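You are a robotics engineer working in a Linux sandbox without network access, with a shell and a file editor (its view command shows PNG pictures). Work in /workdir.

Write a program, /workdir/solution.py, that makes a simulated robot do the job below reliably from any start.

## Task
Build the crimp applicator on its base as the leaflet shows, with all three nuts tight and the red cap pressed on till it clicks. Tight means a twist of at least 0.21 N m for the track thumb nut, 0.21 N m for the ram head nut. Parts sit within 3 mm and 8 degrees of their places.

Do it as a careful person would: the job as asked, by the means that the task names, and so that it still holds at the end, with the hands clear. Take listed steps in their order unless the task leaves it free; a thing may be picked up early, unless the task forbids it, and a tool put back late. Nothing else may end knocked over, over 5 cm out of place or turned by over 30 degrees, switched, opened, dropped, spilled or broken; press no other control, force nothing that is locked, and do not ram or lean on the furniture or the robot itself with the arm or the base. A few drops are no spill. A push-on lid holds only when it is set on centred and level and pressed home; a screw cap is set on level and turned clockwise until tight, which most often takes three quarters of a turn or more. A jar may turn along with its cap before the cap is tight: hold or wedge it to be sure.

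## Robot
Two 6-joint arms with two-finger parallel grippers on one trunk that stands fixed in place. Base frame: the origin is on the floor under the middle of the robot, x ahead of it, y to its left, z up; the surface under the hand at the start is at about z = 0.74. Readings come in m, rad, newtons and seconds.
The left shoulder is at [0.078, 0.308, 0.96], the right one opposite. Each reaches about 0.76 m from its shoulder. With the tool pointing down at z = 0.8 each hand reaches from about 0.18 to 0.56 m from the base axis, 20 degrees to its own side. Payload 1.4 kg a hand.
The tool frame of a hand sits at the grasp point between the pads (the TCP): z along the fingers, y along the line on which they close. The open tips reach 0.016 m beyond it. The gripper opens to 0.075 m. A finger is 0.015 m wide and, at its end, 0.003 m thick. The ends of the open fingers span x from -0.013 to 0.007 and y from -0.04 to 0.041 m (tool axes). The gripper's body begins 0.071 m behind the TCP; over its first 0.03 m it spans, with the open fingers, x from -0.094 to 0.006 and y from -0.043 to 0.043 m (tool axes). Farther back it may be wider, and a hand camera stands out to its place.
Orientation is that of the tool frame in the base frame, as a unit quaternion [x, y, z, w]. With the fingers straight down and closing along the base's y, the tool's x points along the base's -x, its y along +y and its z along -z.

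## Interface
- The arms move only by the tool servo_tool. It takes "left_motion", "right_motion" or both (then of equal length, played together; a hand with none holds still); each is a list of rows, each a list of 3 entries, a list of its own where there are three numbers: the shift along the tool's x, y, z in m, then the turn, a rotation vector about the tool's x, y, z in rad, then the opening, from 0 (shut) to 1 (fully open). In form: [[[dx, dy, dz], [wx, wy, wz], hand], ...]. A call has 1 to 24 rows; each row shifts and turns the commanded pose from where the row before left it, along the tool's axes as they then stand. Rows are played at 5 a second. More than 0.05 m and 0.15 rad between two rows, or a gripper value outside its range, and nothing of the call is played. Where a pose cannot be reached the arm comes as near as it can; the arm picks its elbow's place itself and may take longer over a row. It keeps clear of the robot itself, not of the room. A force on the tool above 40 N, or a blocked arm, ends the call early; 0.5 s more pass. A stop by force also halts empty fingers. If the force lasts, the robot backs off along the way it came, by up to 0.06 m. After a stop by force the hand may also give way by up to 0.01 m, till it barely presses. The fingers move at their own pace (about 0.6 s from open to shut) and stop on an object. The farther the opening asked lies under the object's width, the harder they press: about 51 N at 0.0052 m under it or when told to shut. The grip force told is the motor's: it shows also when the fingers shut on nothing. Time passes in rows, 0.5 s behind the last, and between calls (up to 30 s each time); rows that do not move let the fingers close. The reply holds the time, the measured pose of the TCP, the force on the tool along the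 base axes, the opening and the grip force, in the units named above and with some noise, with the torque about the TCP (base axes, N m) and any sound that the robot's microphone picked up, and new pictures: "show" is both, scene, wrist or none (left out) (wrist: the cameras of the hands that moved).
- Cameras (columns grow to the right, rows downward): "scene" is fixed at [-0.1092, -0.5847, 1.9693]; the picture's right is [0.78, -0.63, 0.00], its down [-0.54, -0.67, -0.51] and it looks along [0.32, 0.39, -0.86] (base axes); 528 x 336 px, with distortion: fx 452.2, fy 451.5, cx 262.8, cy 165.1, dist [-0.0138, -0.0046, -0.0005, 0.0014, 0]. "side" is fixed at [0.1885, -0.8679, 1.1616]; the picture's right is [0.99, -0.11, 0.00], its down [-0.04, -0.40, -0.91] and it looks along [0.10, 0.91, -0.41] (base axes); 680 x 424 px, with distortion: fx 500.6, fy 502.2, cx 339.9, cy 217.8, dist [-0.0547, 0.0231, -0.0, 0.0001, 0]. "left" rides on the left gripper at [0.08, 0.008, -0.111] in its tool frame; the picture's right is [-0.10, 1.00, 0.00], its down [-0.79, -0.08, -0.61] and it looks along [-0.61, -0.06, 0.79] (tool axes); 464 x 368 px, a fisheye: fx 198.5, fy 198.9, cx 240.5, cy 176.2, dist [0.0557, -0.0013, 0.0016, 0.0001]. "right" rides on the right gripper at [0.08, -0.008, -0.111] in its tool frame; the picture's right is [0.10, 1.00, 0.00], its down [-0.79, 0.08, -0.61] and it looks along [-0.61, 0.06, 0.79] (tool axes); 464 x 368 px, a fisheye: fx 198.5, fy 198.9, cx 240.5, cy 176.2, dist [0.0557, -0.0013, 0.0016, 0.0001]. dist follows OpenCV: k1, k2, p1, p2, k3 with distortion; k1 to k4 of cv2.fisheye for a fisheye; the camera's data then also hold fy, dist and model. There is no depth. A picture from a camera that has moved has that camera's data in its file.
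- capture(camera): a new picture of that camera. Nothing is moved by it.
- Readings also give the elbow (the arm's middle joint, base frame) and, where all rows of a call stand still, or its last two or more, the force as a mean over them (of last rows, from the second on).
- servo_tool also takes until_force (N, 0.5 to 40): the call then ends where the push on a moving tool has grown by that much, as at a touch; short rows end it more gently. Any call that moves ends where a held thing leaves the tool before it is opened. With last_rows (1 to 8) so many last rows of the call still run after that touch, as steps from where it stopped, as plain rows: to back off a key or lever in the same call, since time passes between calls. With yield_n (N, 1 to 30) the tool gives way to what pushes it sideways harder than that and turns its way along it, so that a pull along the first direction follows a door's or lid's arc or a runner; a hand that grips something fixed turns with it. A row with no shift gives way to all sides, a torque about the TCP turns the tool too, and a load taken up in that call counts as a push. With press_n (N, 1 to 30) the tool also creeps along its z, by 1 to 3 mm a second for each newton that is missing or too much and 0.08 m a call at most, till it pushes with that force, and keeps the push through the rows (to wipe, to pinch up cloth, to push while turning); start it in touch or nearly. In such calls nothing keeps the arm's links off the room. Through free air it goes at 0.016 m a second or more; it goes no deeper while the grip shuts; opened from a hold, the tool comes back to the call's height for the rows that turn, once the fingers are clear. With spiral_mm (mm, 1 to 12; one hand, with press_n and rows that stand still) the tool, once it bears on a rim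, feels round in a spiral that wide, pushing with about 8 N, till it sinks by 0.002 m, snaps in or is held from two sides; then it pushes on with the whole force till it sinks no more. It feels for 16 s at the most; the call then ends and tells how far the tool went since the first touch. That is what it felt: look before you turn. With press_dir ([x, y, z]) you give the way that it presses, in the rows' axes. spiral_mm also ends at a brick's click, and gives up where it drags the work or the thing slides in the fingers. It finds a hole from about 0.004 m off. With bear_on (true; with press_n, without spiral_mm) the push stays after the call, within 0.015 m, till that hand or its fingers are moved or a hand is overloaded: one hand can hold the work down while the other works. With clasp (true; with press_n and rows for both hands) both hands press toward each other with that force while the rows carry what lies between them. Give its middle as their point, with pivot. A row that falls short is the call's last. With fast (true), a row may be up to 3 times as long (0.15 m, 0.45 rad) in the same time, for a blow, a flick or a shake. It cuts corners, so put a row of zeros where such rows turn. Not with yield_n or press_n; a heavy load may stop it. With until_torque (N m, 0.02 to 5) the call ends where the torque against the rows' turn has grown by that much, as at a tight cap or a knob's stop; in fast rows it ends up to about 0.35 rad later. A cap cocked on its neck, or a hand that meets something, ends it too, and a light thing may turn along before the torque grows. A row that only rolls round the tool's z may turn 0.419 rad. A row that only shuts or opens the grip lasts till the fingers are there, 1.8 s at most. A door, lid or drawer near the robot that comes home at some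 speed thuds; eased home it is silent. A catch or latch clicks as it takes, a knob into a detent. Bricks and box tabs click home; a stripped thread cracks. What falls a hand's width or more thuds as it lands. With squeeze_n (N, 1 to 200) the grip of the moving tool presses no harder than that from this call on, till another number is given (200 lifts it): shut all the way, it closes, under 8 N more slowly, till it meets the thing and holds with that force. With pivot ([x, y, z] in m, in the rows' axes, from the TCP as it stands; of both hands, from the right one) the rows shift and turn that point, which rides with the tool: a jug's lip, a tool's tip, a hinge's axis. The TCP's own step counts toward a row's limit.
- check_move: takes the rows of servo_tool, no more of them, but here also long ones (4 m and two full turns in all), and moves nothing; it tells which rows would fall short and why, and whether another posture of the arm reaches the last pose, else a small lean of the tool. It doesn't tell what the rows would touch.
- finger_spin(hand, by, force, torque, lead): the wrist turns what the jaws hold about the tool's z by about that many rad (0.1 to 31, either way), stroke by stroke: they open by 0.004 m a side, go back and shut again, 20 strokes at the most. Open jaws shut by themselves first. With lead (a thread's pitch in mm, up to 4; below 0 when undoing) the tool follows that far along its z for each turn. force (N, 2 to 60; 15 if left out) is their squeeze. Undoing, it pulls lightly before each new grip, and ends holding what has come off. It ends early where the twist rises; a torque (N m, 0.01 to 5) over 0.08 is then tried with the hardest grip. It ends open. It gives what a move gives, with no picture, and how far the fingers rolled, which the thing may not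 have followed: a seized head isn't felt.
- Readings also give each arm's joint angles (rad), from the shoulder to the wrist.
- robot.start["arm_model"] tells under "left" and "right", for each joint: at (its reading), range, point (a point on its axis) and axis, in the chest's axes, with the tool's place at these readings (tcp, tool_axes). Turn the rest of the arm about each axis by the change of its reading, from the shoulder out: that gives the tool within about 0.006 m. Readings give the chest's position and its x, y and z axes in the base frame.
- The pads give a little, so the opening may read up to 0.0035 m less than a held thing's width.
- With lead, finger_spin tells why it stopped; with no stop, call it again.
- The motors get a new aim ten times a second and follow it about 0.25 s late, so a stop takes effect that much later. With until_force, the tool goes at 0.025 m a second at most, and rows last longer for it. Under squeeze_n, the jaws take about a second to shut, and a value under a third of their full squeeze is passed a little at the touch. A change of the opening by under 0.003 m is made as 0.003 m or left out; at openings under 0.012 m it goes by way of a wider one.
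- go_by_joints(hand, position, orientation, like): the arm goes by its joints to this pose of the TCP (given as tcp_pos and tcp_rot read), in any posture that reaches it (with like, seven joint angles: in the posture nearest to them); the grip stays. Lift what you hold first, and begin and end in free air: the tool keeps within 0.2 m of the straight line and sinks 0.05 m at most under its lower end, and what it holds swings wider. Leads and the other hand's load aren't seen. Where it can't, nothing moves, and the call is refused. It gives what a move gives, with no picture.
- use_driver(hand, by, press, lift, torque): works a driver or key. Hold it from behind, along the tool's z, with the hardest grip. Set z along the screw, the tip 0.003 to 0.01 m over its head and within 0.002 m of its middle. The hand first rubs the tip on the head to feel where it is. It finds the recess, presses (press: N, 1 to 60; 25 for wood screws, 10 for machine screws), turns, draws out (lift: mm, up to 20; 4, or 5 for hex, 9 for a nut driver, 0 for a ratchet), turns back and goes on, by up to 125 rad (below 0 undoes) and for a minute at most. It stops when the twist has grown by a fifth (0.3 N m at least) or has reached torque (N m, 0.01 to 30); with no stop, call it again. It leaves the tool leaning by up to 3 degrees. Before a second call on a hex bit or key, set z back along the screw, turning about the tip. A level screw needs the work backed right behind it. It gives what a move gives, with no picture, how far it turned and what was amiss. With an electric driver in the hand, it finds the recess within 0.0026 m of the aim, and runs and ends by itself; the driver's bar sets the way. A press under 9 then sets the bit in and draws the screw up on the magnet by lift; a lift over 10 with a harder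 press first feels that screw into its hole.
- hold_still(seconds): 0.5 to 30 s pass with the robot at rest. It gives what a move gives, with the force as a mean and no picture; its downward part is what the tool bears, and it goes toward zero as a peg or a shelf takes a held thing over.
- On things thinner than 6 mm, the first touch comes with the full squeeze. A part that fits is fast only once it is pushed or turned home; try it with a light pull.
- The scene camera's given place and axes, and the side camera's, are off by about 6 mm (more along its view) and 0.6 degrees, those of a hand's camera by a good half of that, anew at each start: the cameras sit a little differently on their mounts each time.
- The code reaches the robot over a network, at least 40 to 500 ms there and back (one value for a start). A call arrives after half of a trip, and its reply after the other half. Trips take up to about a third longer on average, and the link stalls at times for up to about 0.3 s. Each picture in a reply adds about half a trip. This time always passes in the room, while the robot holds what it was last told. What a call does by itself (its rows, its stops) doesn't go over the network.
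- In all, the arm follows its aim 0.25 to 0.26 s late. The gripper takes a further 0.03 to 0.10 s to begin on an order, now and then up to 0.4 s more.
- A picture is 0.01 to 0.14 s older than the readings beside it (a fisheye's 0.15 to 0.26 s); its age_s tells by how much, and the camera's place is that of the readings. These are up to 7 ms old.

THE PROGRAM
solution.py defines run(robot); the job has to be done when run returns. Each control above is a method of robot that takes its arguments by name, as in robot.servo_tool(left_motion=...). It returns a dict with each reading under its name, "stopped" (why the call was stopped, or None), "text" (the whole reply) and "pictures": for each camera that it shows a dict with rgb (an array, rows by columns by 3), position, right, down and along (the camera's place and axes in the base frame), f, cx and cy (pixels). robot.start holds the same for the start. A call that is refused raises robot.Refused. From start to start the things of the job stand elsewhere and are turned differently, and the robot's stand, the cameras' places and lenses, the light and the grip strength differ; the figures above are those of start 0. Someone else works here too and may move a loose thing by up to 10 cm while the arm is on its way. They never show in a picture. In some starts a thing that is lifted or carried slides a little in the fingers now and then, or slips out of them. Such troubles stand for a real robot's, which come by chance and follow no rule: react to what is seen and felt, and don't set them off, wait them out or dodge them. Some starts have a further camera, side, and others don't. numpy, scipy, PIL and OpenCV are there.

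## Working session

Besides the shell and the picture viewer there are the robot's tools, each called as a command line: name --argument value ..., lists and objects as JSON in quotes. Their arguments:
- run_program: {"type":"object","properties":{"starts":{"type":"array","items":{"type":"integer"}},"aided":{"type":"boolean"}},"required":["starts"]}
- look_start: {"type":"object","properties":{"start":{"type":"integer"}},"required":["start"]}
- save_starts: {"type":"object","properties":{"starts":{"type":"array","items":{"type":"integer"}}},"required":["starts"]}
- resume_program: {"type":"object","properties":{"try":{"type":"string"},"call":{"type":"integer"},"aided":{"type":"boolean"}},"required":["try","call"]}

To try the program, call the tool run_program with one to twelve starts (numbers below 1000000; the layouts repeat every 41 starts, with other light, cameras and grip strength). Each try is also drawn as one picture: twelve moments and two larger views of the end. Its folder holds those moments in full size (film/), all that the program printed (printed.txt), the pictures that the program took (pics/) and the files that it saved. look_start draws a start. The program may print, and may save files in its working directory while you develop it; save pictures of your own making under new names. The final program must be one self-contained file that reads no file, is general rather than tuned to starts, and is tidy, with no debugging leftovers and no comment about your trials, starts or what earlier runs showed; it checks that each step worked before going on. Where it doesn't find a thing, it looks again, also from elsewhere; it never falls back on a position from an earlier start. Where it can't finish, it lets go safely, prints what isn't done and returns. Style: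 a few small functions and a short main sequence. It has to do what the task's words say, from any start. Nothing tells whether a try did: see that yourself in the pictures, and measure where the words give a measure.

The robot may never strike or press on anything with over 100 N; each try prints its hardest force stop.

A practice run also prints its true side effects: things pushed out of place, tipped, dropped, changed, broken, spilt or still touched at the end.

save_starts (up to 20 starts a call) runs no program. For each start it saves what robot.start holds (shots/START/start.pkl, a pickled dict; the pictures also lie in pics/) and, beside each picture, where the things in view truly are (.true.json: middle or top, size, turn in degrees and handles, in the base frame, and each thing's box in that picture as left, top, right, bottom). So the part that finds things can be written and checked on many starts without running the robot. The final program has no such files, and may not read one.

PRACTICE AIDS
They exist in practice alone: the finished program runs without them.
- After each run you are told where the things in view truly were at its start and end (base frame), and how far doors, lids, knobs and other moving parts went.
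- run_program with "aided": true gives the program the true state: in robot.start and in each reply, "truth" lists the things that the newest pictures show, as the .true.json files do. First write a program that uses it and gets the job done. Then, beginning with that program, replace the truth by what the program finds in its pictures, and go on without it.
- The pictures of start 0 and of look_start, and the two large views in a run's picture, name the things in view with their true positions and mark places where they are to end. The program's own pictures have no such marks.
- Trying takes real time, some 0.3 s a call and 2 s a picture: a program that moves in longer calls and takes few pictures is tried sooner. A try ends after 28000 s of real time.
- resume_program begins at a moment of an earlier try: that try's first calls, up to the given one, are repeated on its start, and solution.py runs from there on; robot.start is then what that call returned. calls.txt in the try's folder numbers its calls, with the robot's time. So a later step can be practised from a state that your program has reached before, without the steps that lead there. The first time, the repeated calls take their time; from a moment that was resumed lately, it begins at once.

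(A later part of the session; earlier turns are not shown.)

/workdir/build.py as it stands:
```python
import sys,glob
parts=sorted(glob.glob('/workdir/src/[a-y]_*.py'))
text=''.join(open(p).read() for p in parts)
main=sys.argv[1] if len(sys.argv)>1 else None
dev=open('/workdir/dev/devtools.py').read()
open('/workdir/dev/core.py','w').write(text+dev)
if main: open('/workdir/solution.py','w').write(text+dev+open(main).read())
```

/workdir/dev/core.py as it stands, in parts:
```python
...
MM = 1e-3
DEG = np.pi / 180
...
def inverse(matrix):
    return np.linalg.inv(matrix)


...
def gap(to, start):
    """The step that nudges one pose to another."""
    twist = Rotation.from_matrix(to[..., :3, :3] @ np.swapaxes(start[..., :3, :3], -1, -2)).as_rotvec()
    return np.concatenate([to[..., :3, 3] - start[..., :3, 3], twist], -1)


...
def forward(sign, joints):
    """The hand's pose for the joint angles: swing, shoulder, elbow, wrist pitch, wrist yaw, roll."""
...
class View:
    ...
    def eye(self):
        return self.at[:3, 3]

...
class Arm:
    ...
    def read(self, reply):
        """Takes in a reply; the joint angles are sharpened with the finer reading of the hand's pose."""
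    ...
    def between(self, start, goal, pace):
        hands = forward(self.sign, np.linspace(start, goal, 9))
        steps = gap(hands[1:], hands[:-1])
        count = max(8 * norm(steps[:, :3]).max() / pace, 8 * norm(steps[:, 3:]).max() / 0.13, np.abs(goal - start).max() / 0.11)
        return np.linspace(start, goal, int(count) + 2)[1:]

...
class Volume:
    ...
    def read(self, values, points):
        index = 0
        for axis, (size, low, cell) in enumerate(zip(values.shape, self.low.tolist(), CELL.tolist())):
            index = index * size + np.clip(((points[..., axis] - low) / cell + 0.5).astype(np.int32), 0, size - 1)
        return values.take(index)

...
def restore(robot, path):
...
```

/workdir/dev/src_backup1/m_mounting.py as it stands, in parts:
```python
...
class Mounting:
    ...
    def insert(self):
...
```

```bash
cd /workdir; cat dev/m_exp.py | head -70; wc runs/053_start103/printed.txt; cut -c1-220 runs/053_start103/printed.txt | head -70
```

```text
def run(robot):
    bench = restore(robot, "/workdir/runs/052_start103/cp_start.pkl")
    arm = bench.arms[0]
    arm.read(robot.start)
    print(robot.start["text"])
    for _ in range(6):
        r = robot.servo_tool(left_motion=[[[0, 0, 0], [0, 0, 0], 0]])
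        arm.read(r)
        print(r["time_s"], (arm.joints / DEG).round(2), arm.force, np.array(r["left_elbow"]), r["stopped"])
    arm.grip = 0
    arm.anchor(forward(arm.sign, arm.joints))
    start = arm.joints
    goal = np.array([-0.6, 0.36, 1.53, 1.0, -0.17, -0.49])
    for a, b in ((start, goal), (goal, start), (start, goal)):
        path = arm.between(a, b, 0.03)
        ok = arm.send(path, rest=0)
        print(len(path), ok, arm.reply["text"][:600])
        for _ in range(4):
            r = robot.servo_tool(left_motion=[[[0, 0, 0], [0, 0, 0], 0]])
            arm.read(r)
            print(r["time_s"], ((arm.joints - b) / DEG).round(2), arm.force, r["stopped"])
  89  544 3944 runs/053_start103/printed.txt
time_s: 240.8
left_tcp_pos: [0.5701, 0.0533, 0.8267]
left_tcp_rot: [0.292, 0.937, -0.078, 0.172]
left_wrist_force: [5.6, -2.1, -1.5]
left_ft_torque: [0.05, 0.05, -0.02]
left_width: 0.0235
left_grasp_force: 56.1
left_joint angles: [0.429, 1.246, 0.0, 0.478, 1.054, 1.461, -0.154]
left_elbow: [0.3061, 0.187, 1.0441]
right_tcp_pos: [0.2883, -0.4108, 1.0082]
right_tcp_rot: [0.226, 0.974, -0.002, 0.006]
right_wrist_force: [1.4, 0.6, 0.9]
right_ft_torque: [-0.03, 0.02, -0.02]
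right_width: 0.0751
right_grasp_force: 0.0
right_joint angles: [-0.452, 0.091, 0.0, 1.616, 1.422, 1.573, 0.003]
right_elbow: [0.099, -0.3191, 1.223]
left joints allow a turn about the tool's z of: [1.92, -2.269]
chest position: [0.0, -0.0001, 0.9599]
chest axes: [[1.0, 0.0, 0.0], [0.0, 1.0, 0.0], [0.0, 0.0, 1.0]]
241.7 [-24.67  71.52  26.99  59.98   6.28   8.81] [ 3.7 -1.4 -0.4] [0.31 0.19 1.04] None
242.7 [-24.67  71.52  26.98  59.97   6.28   8.81] [ 4.1 -2.1 -0.4] [0.31 0.19 1.04] None
243.6 [-24.66  71.54  27.38  59.95   6.27   8.82] [ 4.7 -0.9  0.3] [0.31 0.19 1.04] None
244.5 [-24.66  71.53  27.41  59.9    6.27   8.82] [ 4.4 -1.8 -0.5] [0.31 0.19 1.04] None
245.5 [-24.66  71.52  27.41  59.91   6.27   8.82] [ 4.  -2.6 -1. ] [0.31 0.19 1.04] None
246.4 [-24.66  71.52  27.41  59.91   6.27   8.82] [ 4.8 -1.7  0.2] [0.31 0.19 1.04] None
10 False time_s: 251.6
left_tcp_pos: [0.3753, 0.0947, 0.9249]
left_tcp_rot: [0.046, 0.99, 0.014, 0.133]
left_wrist_force: [-1.1, 0.8, -1.3]
left_ft_torque: [0.03, 0.0, 0.0]
left_width: 0.0235
left_grasp_force: 56.7
left_joint angles: [0.595, 0.361, 0.0, 1.6, 0.965, 1.733, 0.485]
left_elbow: [0.1541, 0.237, 1.2068]
right_tcp_pos: [0.2883, -0.4107, 1.0081]
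right_tcp_rot: [0.226, 0.974, -0.002, 0.006]
right_wrist_force: [0.2, 0.8, 0.0]
right_ft_torque: [0.02, -0.01, -0.05]
right_width: 0.0751
right_grasp_force: 0.1
right_joint angles: [-0.452, 0.091, 0.0, 1.618, 1.422, 1.573, 0.003]
right_elbow: [0.099, -
252.5 [ 0.27  0.07  3.75 -2.11  0.46  0.29] [-2.   1.4 -1.8] None
253.5 [ 0.28  0.02  3.28 -2.09  0.45  0.28] [-2.3  0.7 -1.9] None
254.4 [ 0.28  0.01  3.27 -2.09  0.45  0.28] [-1.6  1.1 -1.4] None
255.3 [ 0.28  0.02  3.26 -2.1   0.45  0.28] [-1.1  0.8 -2.1] None
10 True time_s: 258.0
left_tcp_pos: [0.5608, 0.0555, 0.8213]
left_tcp_rot: [0.292, 0.941, -0.075, 0.153]
left_wrist_force: [-4.3, 2.3, -0.5]
left_ft_torque: [0.01, 0.01, 0.01]
left_width: 0.0235
left_grasp_force: 55.8
left_joint angles: [0.435, 1.241, 0.0, 0.501, 1.073, 1.464, -0.15]
left_elbow: [0.305, 0.186, 1.0451]
right_tcp_pos: [0.2883, -0.4107, 1.0081]
right_tcp_rot: [0.226, 0.974, -0.002, 0.006]
right_wrist_force: [-0.6, 0.0, -0.1]
right_ft_torque: [-0.03, -0.01, 0.02]
right_width: 0.0751
right_grasp_force: 0.2
right_joint angles: [-0.452, 0.091, 0.0, 1.618, 1.422, 1.573, 0.003]
right_elbow: [0
258.9 [-0.27  1.43 -0.89  1.69 -0.3  -0.29] [ 5.9 -2.7  0.2] None
259.9 [-0.27  1.39 -0.71  1.09 -0.31 -0.32] [ 4.2 -2.8 -0.2] None
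260.8 [-0.26  1.4  -0.65  1.02 -0.31 -0.32] [ 4.7 -1.3 -0.2] None
261.7 [-0.26  1.41 -0.21  0.97 -0.3  -0.29] [ 4.3 -1.6  0.5] None
10 False time_s: 265.9
left_tcp_pos: [0.3736, 0.0946, 0.9193]
```

```bash
cd /workdir; cat src/i_planning.py
```

```text
# ---------------------------------------------------------------- choosing grasps, and where to set a part down between them

TILTS = np.arange(48) * 7.5 * DEG
# Where on the pads a part is pinched: x and the way up from the tip, in mm, and the cost.
PAD_SPOTS = ((0.5, 1.5, 1.6), (0.5, 3.5, 0.5), (0, 6, 0), (3.7, 2, 2.6))
BACK_OFF = np.array([0, 8, 18, 32]) * MM
TAKING_SLACK, LEAVING_SLACK = 10 * MM, 5 * MM
REGRASP_COST, LEAN_COST, SLOP_COST, BLIND_COST = 4.0, 0.7, 1.5, 6.0


@lru_cache(None)
def grasps(kind):
    """The hand's poses on a part, their widths and costs; grasps that differ only in tilt follow each other."""
    hands, widths, costs = [], [], []
    for point, axis, width, own in kind.pinches:
        sides = [0] if len(kind.alike) > 1 and kind is not LEVER else [0, np.pi]
        for side, (x, depth, cost) in itertools.product(sides, PAD_SPOTS):
            frame = pose(np.array(point) * MM) @ turn("z", side + {"x": np.pi / 2, "y": 0}[axis]) @ FINGERS_DOWN
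            poses = frame @ turn("y", TILTS) @ shift(-x * MM, 0, depth * MM - FINGER_TIP)
            cuts = clearance(hand_with_camera(round(width) + 8), poses, [(kind.shape, np.eye(4))]) < 2.4 * MM
            hands.append(poses)
            widths.append(np.full(len(poses), width * MM))
            costs.append(np.where(cuts, np.inf, cost + own))
    return np.vstack(hands), np.concatenate(widths), np.concatenate(costs)


def posture_costs(arm, hands, lift):
    """How awkward it is for the arm to hold its hand like this, and higher by the lift; inf where it can't."""
    room = np.minimum(arm.room(hands), joint_room(arm.joints_for(raised(hands, lift))) + 0.02)
    lean = np.arccos(np.clip(-hands[:, 2, 2], -1, 1))
    return np.where(room > 0.04, 0.1 / np.maximum(room, 0.04) + (lean / (35 * DEG)) ** 2 + arm.wariness(hands), np.inf)


def blindness(hands, things):
    """How much the things hide from the camera what is between the fingers, there and a little way back."""
    targets = np.array([(8, y, 2) for y in (-9, 0, 9)] * 2) * MM
    eyes = CAMERA - np.repeat([0, BACK_OFF[-1]], 3)[:, None] * UP
    eyes, targets = (carry(hands, points).reshape(-1, 3) for points in (eyes, targets))
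    return hidden(eyes, targets, placed_planes(things)).reshape(-1, 6).mean(1)


def squeeze_costs(hands, width, floor, things, lift):
    """How cramped it is for the hand to come and go there; inf where it does not fit."""
    shape = hand_with_camera(round(width / MM))
    costs = np.where(clearance(shape, hands, floor[1:], 4 * MM) > 0.7 * MM, 0.0, np.inf)
    beside = np.full(len(hands), 9 * MM)
    for moved in [hands @ shift(z=-way) for way in BACK_OFF] + [raised(hands, lift * share) for share in (0.3, 1)]:
        some = np.flatnonzero(np.isfinite(costs) & (beside > -1.5 * MM))
        beside[some] = np.minimum(beside[some], clearance(shape, moved[some], things, 9 * MM))
    costs = np.where(beside > -1.5 * MM, costs + ((9 * MM - beside) / (4 * MM)) ** 2.5, np.inf)
    costs[np.isfinite(costs)] += BLIND_COST * blindness(hands[np.isfinite(costs)], things)
    return costs


def above(level, kind, at, slack):
    """For each grasp and each of the part's like poses: whether the hand points down and stays over the level."""
    holds, widths, own = grasps(kind)
    hands = at @ kind.alike @ holds[:, None]
    fine = np.isfinite(own)[:, None] & (hands[..., 2, 2] < -0.2)
    for width in np.unique(widths):
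        some = fine & (widths == width)[:, None]
        heights = hands[some][:, 2, :3] @ hand_with_camera(round((width + slack) / MM)).vertices.T
        fine[some] = heights.min(1) + hands[some][:, 2, 3] > level + 0.7 * MM
    return fine


class Station:
    """A pose of a part, and what it costs each arm to hold it there by each grasp in each of its like poses."""

    def __init__(self, bench, kind, at, things, slack, lift, fine=None):
        self.bench, self.kind, self.at, self.things, self.slack, self.lift = bench, kind, at, things, slack, lift
        self.rows = np.argwhere(above(TABLE_Z, kind, at, slack) if fine is None else fine)
        self.hands = at @ kind.alike[self.rows[:, 1]] @ grasps(kind)[0][self.rows[:, 0]]
        self.postures = np.array([posture_costs(arm, self.hands, lift) for arm in bench.arms])
        self.squeezes, self.checked = np.zeros(len(self.rows)), np.zeros(len(grasps(kind)[0]), bool)
        self.update()

    def update(self):
        self.costs = np.full((2, len(self.checked), len(self.kind.alike)), np.inf, np.float32)
        self.costs[:, self.rows[:, 0], self.rows[:, 1]] = self.postures + self.squeezes
        self.least = self.costs.min(2)

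    def check(self, grasp):
        """Adds what the things round about cost to this grasp and its neighbours in tilt. Tells if that was news."""
        if self.checked[grasp]:
            return False
        family = np.arange(len(self.checked)) // 12 == grasp // 12
        some = family[self.rows[:, 0]] & np.isfinite(self.postures).any(0)
        width = grasps(self.kind)[1][grasp] + self.slack
        self.squeezes[some] = squeeze_costs(self.hands[some], width, self.bench.floor(), self.things, self.lift)
        self.checked |= family
        self.update()
        return True

    def best(self):
        """The least cost of holding the part here, with the arm and the grasp that have it."""
        while True:
            costs = self.least + grasps(self.kind)[2]
            arm, grasp = np.unravel_index(costs.argmin(), costs.shape)
            if np.isinf(costs.min()) or not self.check(grasp):
                return costs.min(), arm, grasp

    def hand(self, arm, grasp):
        return self.at @ self.kind.alike[self.costs[arm, grasp].argmin()] @ grasps(self.kind)[0][grasp]


def free_spots(bench, part):
    """Level places with room round them: the best in the middle, on the left and on the right."""
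    front = bench.first_base[0, 3] - 0.21
    spots = np.array([(x, y, TABLE_Z) for x in np.arange(front + 0.05, 0.5, 0.015) for y in np.arange(-0.42, 0.43, 0.015)])
    size = norm(np.ptp(part.shape.bounds, axis=0)) / 2
    level = np.ones(len(spots), bool)
    for board, at in bench.floor()[1:]:
        outside = (np.abs(carry(inverse(at), spots)[:, :2]) - board.bounds[1, :2]).max(1)
        spots[outside < 0, 2] += BOARD_TOP * MM
        level &= np.abs(outside) > size + 12 * MM
    probes = np.vstack([carry(at, shape.probes) for shape, at in bench.things(part)[1:]])
    room = cKDTree(probes[probes[:, 2] < TABLE_Z + 0.08, :2]).query(spots[:, :2])[0] - size
    spots, room = spots[level & (room > 12 * MM)], room[level & (room > 12 * MM)]
    wishes = [(0.33, 0.0), (0.38, 0.23), (0.38, -0.23), (0.46, 0.33), (0.46, -0.33)]
    best = {(0.4 * norm(spots[:, :2] - wish) - np.minimum(room, 0.06)).argmin() for wish in wishes if len(spots)}
    return spots[sorted(best)]


def stopovers(bench, part):
    """The poses in which the part may be set down."""
    kind, things, stations = part.kind, bench.things(part), []
    for rest in kind.rests:
        level = abs(rest[2, 2]) > 0.9
        if kind.is_round and not level and part.at[2, 2] > 0.7:
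            continue
        yaws = ROUND[:1] if kind.is_round and level else ROUND[:12] if level and kind.alike is HALVES else ROUND
        fine = above(0, kind, kind.resting(np.zeros(3), rest), TAKING_SLACK)
        for spot, yaw in itertools.product(free_spots(bench, part), yaws):
            stations.append(Station(bench, kind, kind.resting(spot, yaw @ rest), things, TAKING_SLACK, 30 * MM, fine))
    return stations


@dataclass
class Move:
    """An arm takes a part by the hold and brings it to its seat with a spin, or else to a stopover."""
    arm: Arm
    hold: np.ndarray
    width: float
    slack: float
    spin: np.ndarray = None
    stopover: np.ndarray = None


def cheapest_chain(stations, own, direct):
    """The cheapest legs from the first station to the second, and their cost.

    A leg is (from, to, arm, grasp on taking, grasp on leaving). The two grasps differ where the part is let go
    of while it leans a little, to settle by itself.
    """
    least, slop = np.array([station.least for station in stations]), stations[0].kind.slop
    numbers, slops = np.arange(len(own)), np.arange(-slop, slop + 1)
    neighbours = numbers - numbers % len(TILTS) + (numbers + slops[:, None]) % len(TILTS)
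    leavings = least[..., neighbours] + SLOP_COST * np.abs(slops)[:, None] + REGRASP_COST
    leavings[1] = np.where(slops[:, None] == 0, least[1][:, None], np.inf)
    to_go, legs, best_leavings = np.full(len(stations), np.inf), {}, leavings.min(2)
    to_go[1] = 0
    for first in [False] * 3 * (len(stations) > 2) + [True]:
        arrivals = best_leavings + to_go[:, None, None]
        arrivals[:1 + (first and not direct)] = np.inf
        totals = least + arrivals.min(0) + own
        for start in np.flatnonzero((totals.min((1, 2)) < to_go - 1e-6) & ((np.arange(len(stations)) == 0) == first)):
            arm, grasp = divmod(totals[start].argmin(), len(own))
            end = arrivals[:, arm, grasp].argmin()
            legs[start] = start, end, arm, grasp, neighbours[leavings[end, arm, :, grasp].argmin(), grasp]
            to_go[start] = totals[start, arm, grasp]
    chain = [legs[0]] if 0 in legs else []
    while chain and chain[-1][1] != 1:
        chain.append(legs[chain[-1][1]])
    return chain, to_go[0]


def first_station(bench, part, things, slack=TAKING_SLACK):
    """The station where the part lies. One that leans too much for the fingers is taken as if it leaned less."""
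    middle, twist, options = pose(part.centre), gap(levelled(bench, part.kind, part.at), part.at)[3:], []
    for share in (0,) if part.level else (0, 0.3, 0.6, 0.9):
        at = nudged(middle, share * np.r_[0, 0, 1.5 * MM, twist]) @ inverse(middle) @ part.at
        station = Station(bench, part.kind, at, things, slack, bench.lift(part))
        options.append((station.best()[0] + 12 * share, share, station))
    return min(options, key=lambda option: option[0])[1:]


def checked_chain(bench, part, stations, own, direct):
    """The cheapest chain whose grasps have room; stopovers are added to the stations when they may pay."""
    while True:
        chain, cost = cheapest_chain(stations, own, direct)
        if any([stations[start].check(taking) | stations[end].check(leaving) for start, end, _, taking, leaving in chain]):
            continue
        if len(stations) > 2 or cost < REGRASP_COST + 3 or not (more := stopovers(bench, part)):
            return chain, cost
        stations += more


def best_move(bench, part, step, whim, slack):
    """The first move of the best way to get the part to its place, or None; the more whim, the likelier another way."""
    kind, things = part.kind, bench.things(part)
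    _, widths, own = grasps(kind)
    own = own + whim * np.repeat(bench.dice.uniform(size=len(own) // 4), 4)
    part.at = kind.squared(part.at @ kind.alike[(part.at @ kind.alike)[:, 2, 2].round(3).argmax()])
    share, first = first_station(bench, part, things, slack)
    if np.isinf(first.best()[0]):
        return None
    stations, seat, best = [first, None], raised(bench.base @ step.seat, 2 * MM), (np.inf, None)
    for angle, lean in zip(step.leans, step.leanings):
        if best[0] > angle * LEAN_COST + 3:
            stations[1] = Station(bench, kind, seat @ lean, things, LEAVING_SLACK, step.descent)
            chain, cost = checked_chain(bench, part, stations, own, not share)
            if cost + angle * LEAN_COST < best[0]:
                note("plan", kind.name, "share %.1f lean %d" % (share, angle), "%.1f" % cost, [(bench.arms[a].side, g // 192, g // 48 % 4, (g % 48 * 7.5 + 180) % 360 - 180, h - g, stations[e].at[:3, 3].round(2).tolist(), stations[e].at[2, :3].round(1).tolist()) for _, e, a, g, h in np.array(chain).tolist()])
                _, end, arm, taking, leaving = chain[0]
                hold = inverse(part.at) @ first.hand(arm, taking)
                move = Move(bench.arms[arm], hold, widths[taking], max(slack, LEAVING_SLACK))
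                there = stations[end].hand(arm, leaving) @ inverse(hold)
                if end == 1:
                    move.spin = inverse(seat) @ there
                else:
                    move.stopover = raised(there, kind.lowest(stations[end].at) - kind.lowest(there))
                best = cost + angle * LEAN_COST, move
    return best[1]


def plan(bench, part, step, whim=0):
    """The best move; for a part that is hemmed in, with the fingers barely open or even brushing what is beside it."""
    for slack in (TAKING_SLACK, LEAVING_SLACK, 1 * MM):
        if move := best_move(bench, part, step, whim, slack):
            return move
    raise Trouble(f"no grasp takes the {part.kind.name} to its place")


def handiest(bench, arm, poses, slack, lift):
    """The number of the pose to which the arm can best bring the part as it holds it, or None."""
    hands = poses @ inverse(arm.load.in_hand)
    costs = posture_costs(arm, hands, lift)
    costs[carry(hands, hand_with_camera(round((arm.width + slack) / MM)).vertices)[..., 2].min(1) < TABLE_Z - MM] = np.inf
    some = np.argsort(costs)[:min(np.isfinite(costs).sum(), 60)]
    costs = costs[some] + squeeze_costs(hands[some], arm.width + slack, bench.floor()[:1], bench.things(), lift)
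    return some[costs.argmin()] if np.isfinite(costs).any() else None
```

```bash
cd /workdir; cat > dev/m_exp.py <<'EOF'


def run(robot):
    bench = restore(robot, "/workdir/runs/052_start103/cp_start.pkl")
    arm = bench.arms[0]
    arm.read(robot.start)
    arm.grip = 0
    start = arm.joints
    aim = forward(arm.sign, arm.joints)
    like = np.insert(arm.joints * [arm.sign, 1, 1, 1, arm.sign, arm.sign] + [0, 0, 0, 0, np.pi / 2, 0], 2, 0)
    try:
        r = robot.go_by_joints(hand="left", position=aim[:3, 3].tolist(), like=like.tolist(), orientation=Rotation.from_matrix(aim[:3, :3]).as_quat().tolist())
        arm.read(r)
        print("anchored", ((arm.joints - start) / DEG).round(2), r["stopped"], r["text"].split("\n")[-2:])
    except robot.Refused as e:
        print("refused", e)
    goal = np.array([-0.6, 0.36, 1.53, 1.0, -0.17, -0.49])
    last = aim
    for a, b in ((start, goal), (goal, start), (start, goal)):
        print("leg")
        for q in arm.between(a, b, 0.03):
            t = forward(arm.sign, q)
            step = gap(inverse(last) @ t, np.eye(4))
            last = t
            r = robot.servo_tool(left_motion=[[step[:3].tolist(), step[3:].tolist(), 0]] + [[[0, 0, 0], [0, 0, 0], 0]] * 2)
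            arm.read(r)
            print("%.2f" % q[2], ((arm.joints - q) / DEG).round(1), (gap(forward(arm.sign, arm.joints), t)[:3] / MM).round(1), arm.force, r["stopped"], [l for l in r["text"].split("\n") if "short" in l])
EOF
python build.py dev/m_exp.py; grep -n "stopped:" runs/052_start103/log.txt | cut -c1-200 | head -5; grep -h "stopped:" runs/05[12]*/log.txt | cut -c1-150 | sed 's/^[0-9. ]*//' | sort | uniq -c | sort -rn | head -20
```

```text
28: 235 stopped: stopped in row 11 (left hand): the arm was blocked; the commanded pose is now the measured one []
56: 264 stopped: stopped in row 11 (left hand): the arm was blocked; the commanded pose is now the measured one []
68: 280 stopped: stopped in row 12 (left hand): the arm was blocked; the commanded pose is now the measured one []
88: 306 stopped: stopped in row 10 (left hand): the arm was blocked; the commanded pose is now the measured one []
98: 326 stopped: stopped in row 11 (left hand): the arm was blocked; the commanded pose is now the measured one []
     33 stopped: stopped in row 3 (right hand): the torque grew by the amount asked; the commanded pose is now the measured one []
     32 stopped: stopped in row 3 (left hand): the torque grew by the amount asked; the commanded pose is now the measured one []
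     20 stopped: stopped in row 4 (left hand): the torque grew by the amount asked; the commanded pose is now the measured one []
     19 stopped: stopped in row 4 (right hand): the torque grew by the amount asked; the commanded pose is now the measured one []
      8 stopped: stopped in row 5 (left hand): the torque grew by the amount asked; the commanded pose is now the measured one []
      5 stopped: stopped in row 7 (left hand): the torque grew by the amount asked; the commanded pose is now the measured one []
      5 stopped: stopped in row 5 (right hand): the torque grew by the amount asked; the commanded pose is now the measured one []
      4 stopped: stopped in row 11 (left hand): the arm was blocked; the commanded pose is now the measured one []
      2 stopped: stopped in row 9 (left hand): the torque grew by the amount asked; the commanded pose is now the measured one []
      2 stopped: stopped in row 8 (left hand): the torque grew by the amount asked; the commanded pose is now the measured one []
      2 stopped: stopped in row 7 (right hand): the torque grew by the amount asked; the commanded pose is now the measured one []
      2 stopped: stopped in row 7 (left hand): the held thing left the tool; the commanded pose is now the measured one []
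      2 stopped: stopped in row 6 (left hand): the held thing left the tool; the commanded pose is now the measured one []
      2 stopped: stopped in row 6 (left hand): the force on the tool passed its limit at 40 N (the readings are from after the stop); the commanded pose 
      2 stopped: stopped in row 5 (right hand): the held thing left the tool; the commanded pose is now the measured one []
      2 stopped: stopped in row 5 (left hand): the held thing left the tool; the commanded pose is now the measured one []
      1 stopped: stopped in row 8 (left hand): the held thing left the tool; the commanded pose is now the measured one []
      1 stopped: stopped in row 6 (right hand): the torque grew by the amount asked; the commanded pose is now the measured one []
      1 stopped: stopped in row 6 (right hand): the held thing left the tool; the commanded pose is now the measured one []
      1 stopped: stopped in row 6 (left hand): the torque grew by the amount asked; the commanded pose is now the measured one []
```

resume_program --try "052_start103" --call 95 --aided true

```text
start 103: the program ran to its end; ended at 282 s after 31 calls; force stops 0; side effects: ap bush is still touched; picture: runs/054_start103/film.png
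truly, at the start (base frame, m): applicator base middle [0.535, -0.03, 0.778], turned -90.0 degrees; track spacer middle [0.408, 0.206, 0.756], turned 179.0 degrees; drag washer middle [0.506, 0.254, 0.752], turned -176.0 degrees; track spacer middle [0.418, 0.171, 0.756], turned -74.0 degrees; drag washer middle [0.487, 0.116, 0.75], turned 176.0 degrees; feed track middle [0.39, 0.305, 0.753], turned -90.0 degrees; strip guide middle [0.46, 0.305, 0.752], turned -90.0 degrees; pivot bush middle [0.577, 0.21, 0.754], turned -90.0 degrees; feed lever middle [0.59, 0.272, 0.753], turned -131.0 degrees; applicator ram middle [0.536, -0.225, 0.8], turned -90.0 degrees; wire anvil middle [0.442, -0.236, 0.761], turned 74.0 degrees; wire crimper middle [0.577, -0.315, 0.779], turned -90.0 degrees; insulation anvil middle [0.337, -0.343, 0.753], turned -46.0 degrees; insulation crimper middle [0.577, -0.385, 0.779], turned -90.0 degrees; wire dial middle [0.358, -0.23, 0.753], turned -13.0 degrees; insulation dial middle [0.452, -0.191, 0.753], turned -157.0 degrees
truly, at the end (base frame, m): applicator base middle [0.535, -0.03, 0.778], turned -90.0 degrees; track spacer middle [0.408, 0.206, 0.756], turned 179.0 degrees; drag washer middle [0.506, 0.254, 0.752], turned -176.0 degrees; track spacer middle [0.418, 0.171, 0.756], turned -74.0 degrees; drag washer middle [0.487, 0.116, 0.75], turned 176.0 degrees; feed track middle [0.39, 0.305, 0.753], turned -90.0 degrees; strip guide middle [0.46, 0.305, 0.752], turned -90.0 degrees; pivot bush middle [0.382, 0.075, 0.937], turned -61.0 degrees; feed lever middle [0.59, 0.272, 0.753], turned -131.0 degrees; applicator ram middle [0.536, -0.225, 0.8], turned -90.0 degrees; wire anvil middle [0.442, -0.236, 0.761],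 turned 74.0 degrees; wire crimper middle [0.577, -0.315, 0.779], turned -90.0 degrees; insulation anvil middle [0.337, -0.343, 0.753], turned -46.0 degrees; insulation crimper middle [0.577, -0.385, 0.779], turned -90.0 degrees; wire dial middle [0.358, -0.23, 0.753], turned -13.0 degrees; insulation dial middle [0.452, -0.191, 0.753], turned -157.0 degrees
est position: [0.0, -0.0001, 0.9599]', 'chest axes: [[1.0, 0.0, 0.0], [0.0, 1.0, 0.0], [0.0, 0.0, 1.0]]']
leg
0.58 [ 0.1 -2.2  2.9 -2.3  0.2  0.4] [ 2.5 -0.9  7.7] [-6.3  2.9 -0.5] None []
0.69 [ 0.   0.2  2.9 -1.1 -0.   0.3] [ -6.6   3.6 -15.3] [-2.5  1.2 -1.9] None []
0.79 [ 0.   0.8  0.7 -0.6  0.1  0.3] [ -1.4   0.7 -10.6] [ 0.7  0.3 -2.5] None []
0.90 [ 0.   0.5  0.6 -0.2  0.3  0.2] [-2.2  0.6 -7.5] [-0.1  0.4 -2. ] None []
1.00 [-0.   0.6  0.9 -0.7  0.1  0.3] [-1.6  0.5 -9. ] [ 0.3  0.  -0.3] None []
1.11 [ 0.1  0.8 -0.1 -0.7  0.5  0.2] [ 2.  -1.8 -5.7] [ 1.6 -0.9 -0.9] None []
1.21 [-0.1  1.  -0.2 -0.2  0.1  0.2] [ 0.2 -1.3 -7.1] [ 0.5 -0.6 -0.5] None []
1.32 [-0.2  0.9 -0.5 -0.5  0.2  0.1] [ 2.4 -3.4 -4.1] [ 0.9 -1.6 -0.7] None []
1.42 [ 0.   0.9 -0.3 -0.6  0.3  0.5] [ 2.8 -2.2 -4.6] [ 0.9 -1.  -0.4] None []
1.53 [ 0.2  0.6 -0.2 -0.6  0.6  0.4] [ 2.8 -1.9 -2.8] [ 1.6 -1.1 -0.2] None []
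leg
1.42 [-0.3 -0.8  1.2  0.1 -0.3 -0.6] [-5.6  1.4 -0.5] [-1.8  1.1 -0.6] None []
1.32 [-0.2 -1.2  1.8 -0.2 -0.2 -0.2] [-5.9  2.8 -0.2] [-1.5  0.6 -0.1] None []
1.21 [-0.1 -0.8  1.2  0.3 -0.2 -0.5] [-5.4  2.7 -0.1] [-2.7  1.3 -2.1] None []
1.11 [-0.3 -0.5  0.6  0.4 -0.3 -0.3] [-4.1  0.7  0.4] [-2.1  1.5 -0.5] None []
1.00 [-0.3 -0.4  0.4  0.9 -0.3 -0.6] [-5.3  0.9  0.9] [-2.3  0.6 -0.5] None []
0.90 [-0.3 -0.8  0.5  0.9 -0.6 -0.5] [-5.   1.1  3.4] [-1.1  0.2 -0.3] None []
0.79 [-0.2 -0.4  0.5  0.2 -0.4 -0.6] [-2.7 -0.2  1.2] [ 1.  -1.   0.9] None []
0.69 [-0.2 -0.5  0.2  0.6 -0.1 -0.4] [-2.8 -0.4  3.4] [ 2.2 -0.8  0.7] None []
0.58 [-0.1 -1.2  2.7 -1.  -0.2 -0.3] [-3.7  1.4 -1.9] [ 3.  -1.4  0.1] None []
0.48 [-0.2  0.3  2.1 -0.5 -0.3 -0.2] [ -6.6   2.  -13. ] [ 4.9 -2.7 -1.1] None []
leg
0.58 [ 0.4 -0.6  2.6 -0.9  0.2  0.2] [-3.2  5.  -6.9] [-3.5  2.6 -1.4] None []
0.69 [-0.   0.2  1.4 -0.4  0.2  0. ] [-4.2  1.4 -8.6] [-4.4  2.1 -1.7] None []
0.79 [ 0.2  0.7  0.8 -0.   0.5  0.3] [-3.5  2.8 -9.9] [-2.3  0.4 -1.8] None []
0.90 [ 0.1  1.   0.6 -0.6  0.2  0.3] [ -0.8   0.8 -10.9] [ 2.7 -0.3 -0.4] None []
1.00 [ 0.2  0.9  0.1 -0.7  0.1  0.4] [ 2.7  0.8 -7.3] [ 0.9 -0.9 -0.8] None []
1.11 [ 0.3  0.9 -0.2 -0.5  0.4  0.6] [ 3.1  0.2 -5.4] [ 2.3 -2.   1.2] None []
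1.21 [ 0.4  0.7 -0.2 -0.4  0.3  0.6] [ 2.9  1.1 -4.3] [ 1.5 -1.  -1. ] None []
1.32 [ 0.3  0.6 -0.2 -0.1  0.2  0.5] [ 1.8  1.2 -3.4] [ 2.5 -1.7  0.2] None []
1.42 [ 0.2  0.8 -0.7  0.2  0.3  0.6] [ 2.  -0.2 -2.3] [ 1.  -0.3 -0.4] None []
1.53 [ 0.3  0.4  0.  -0.2  0.2  0.4] [ 1.2  0.9 -2.6] [ 1.6 -0.2  0.5] None []
```

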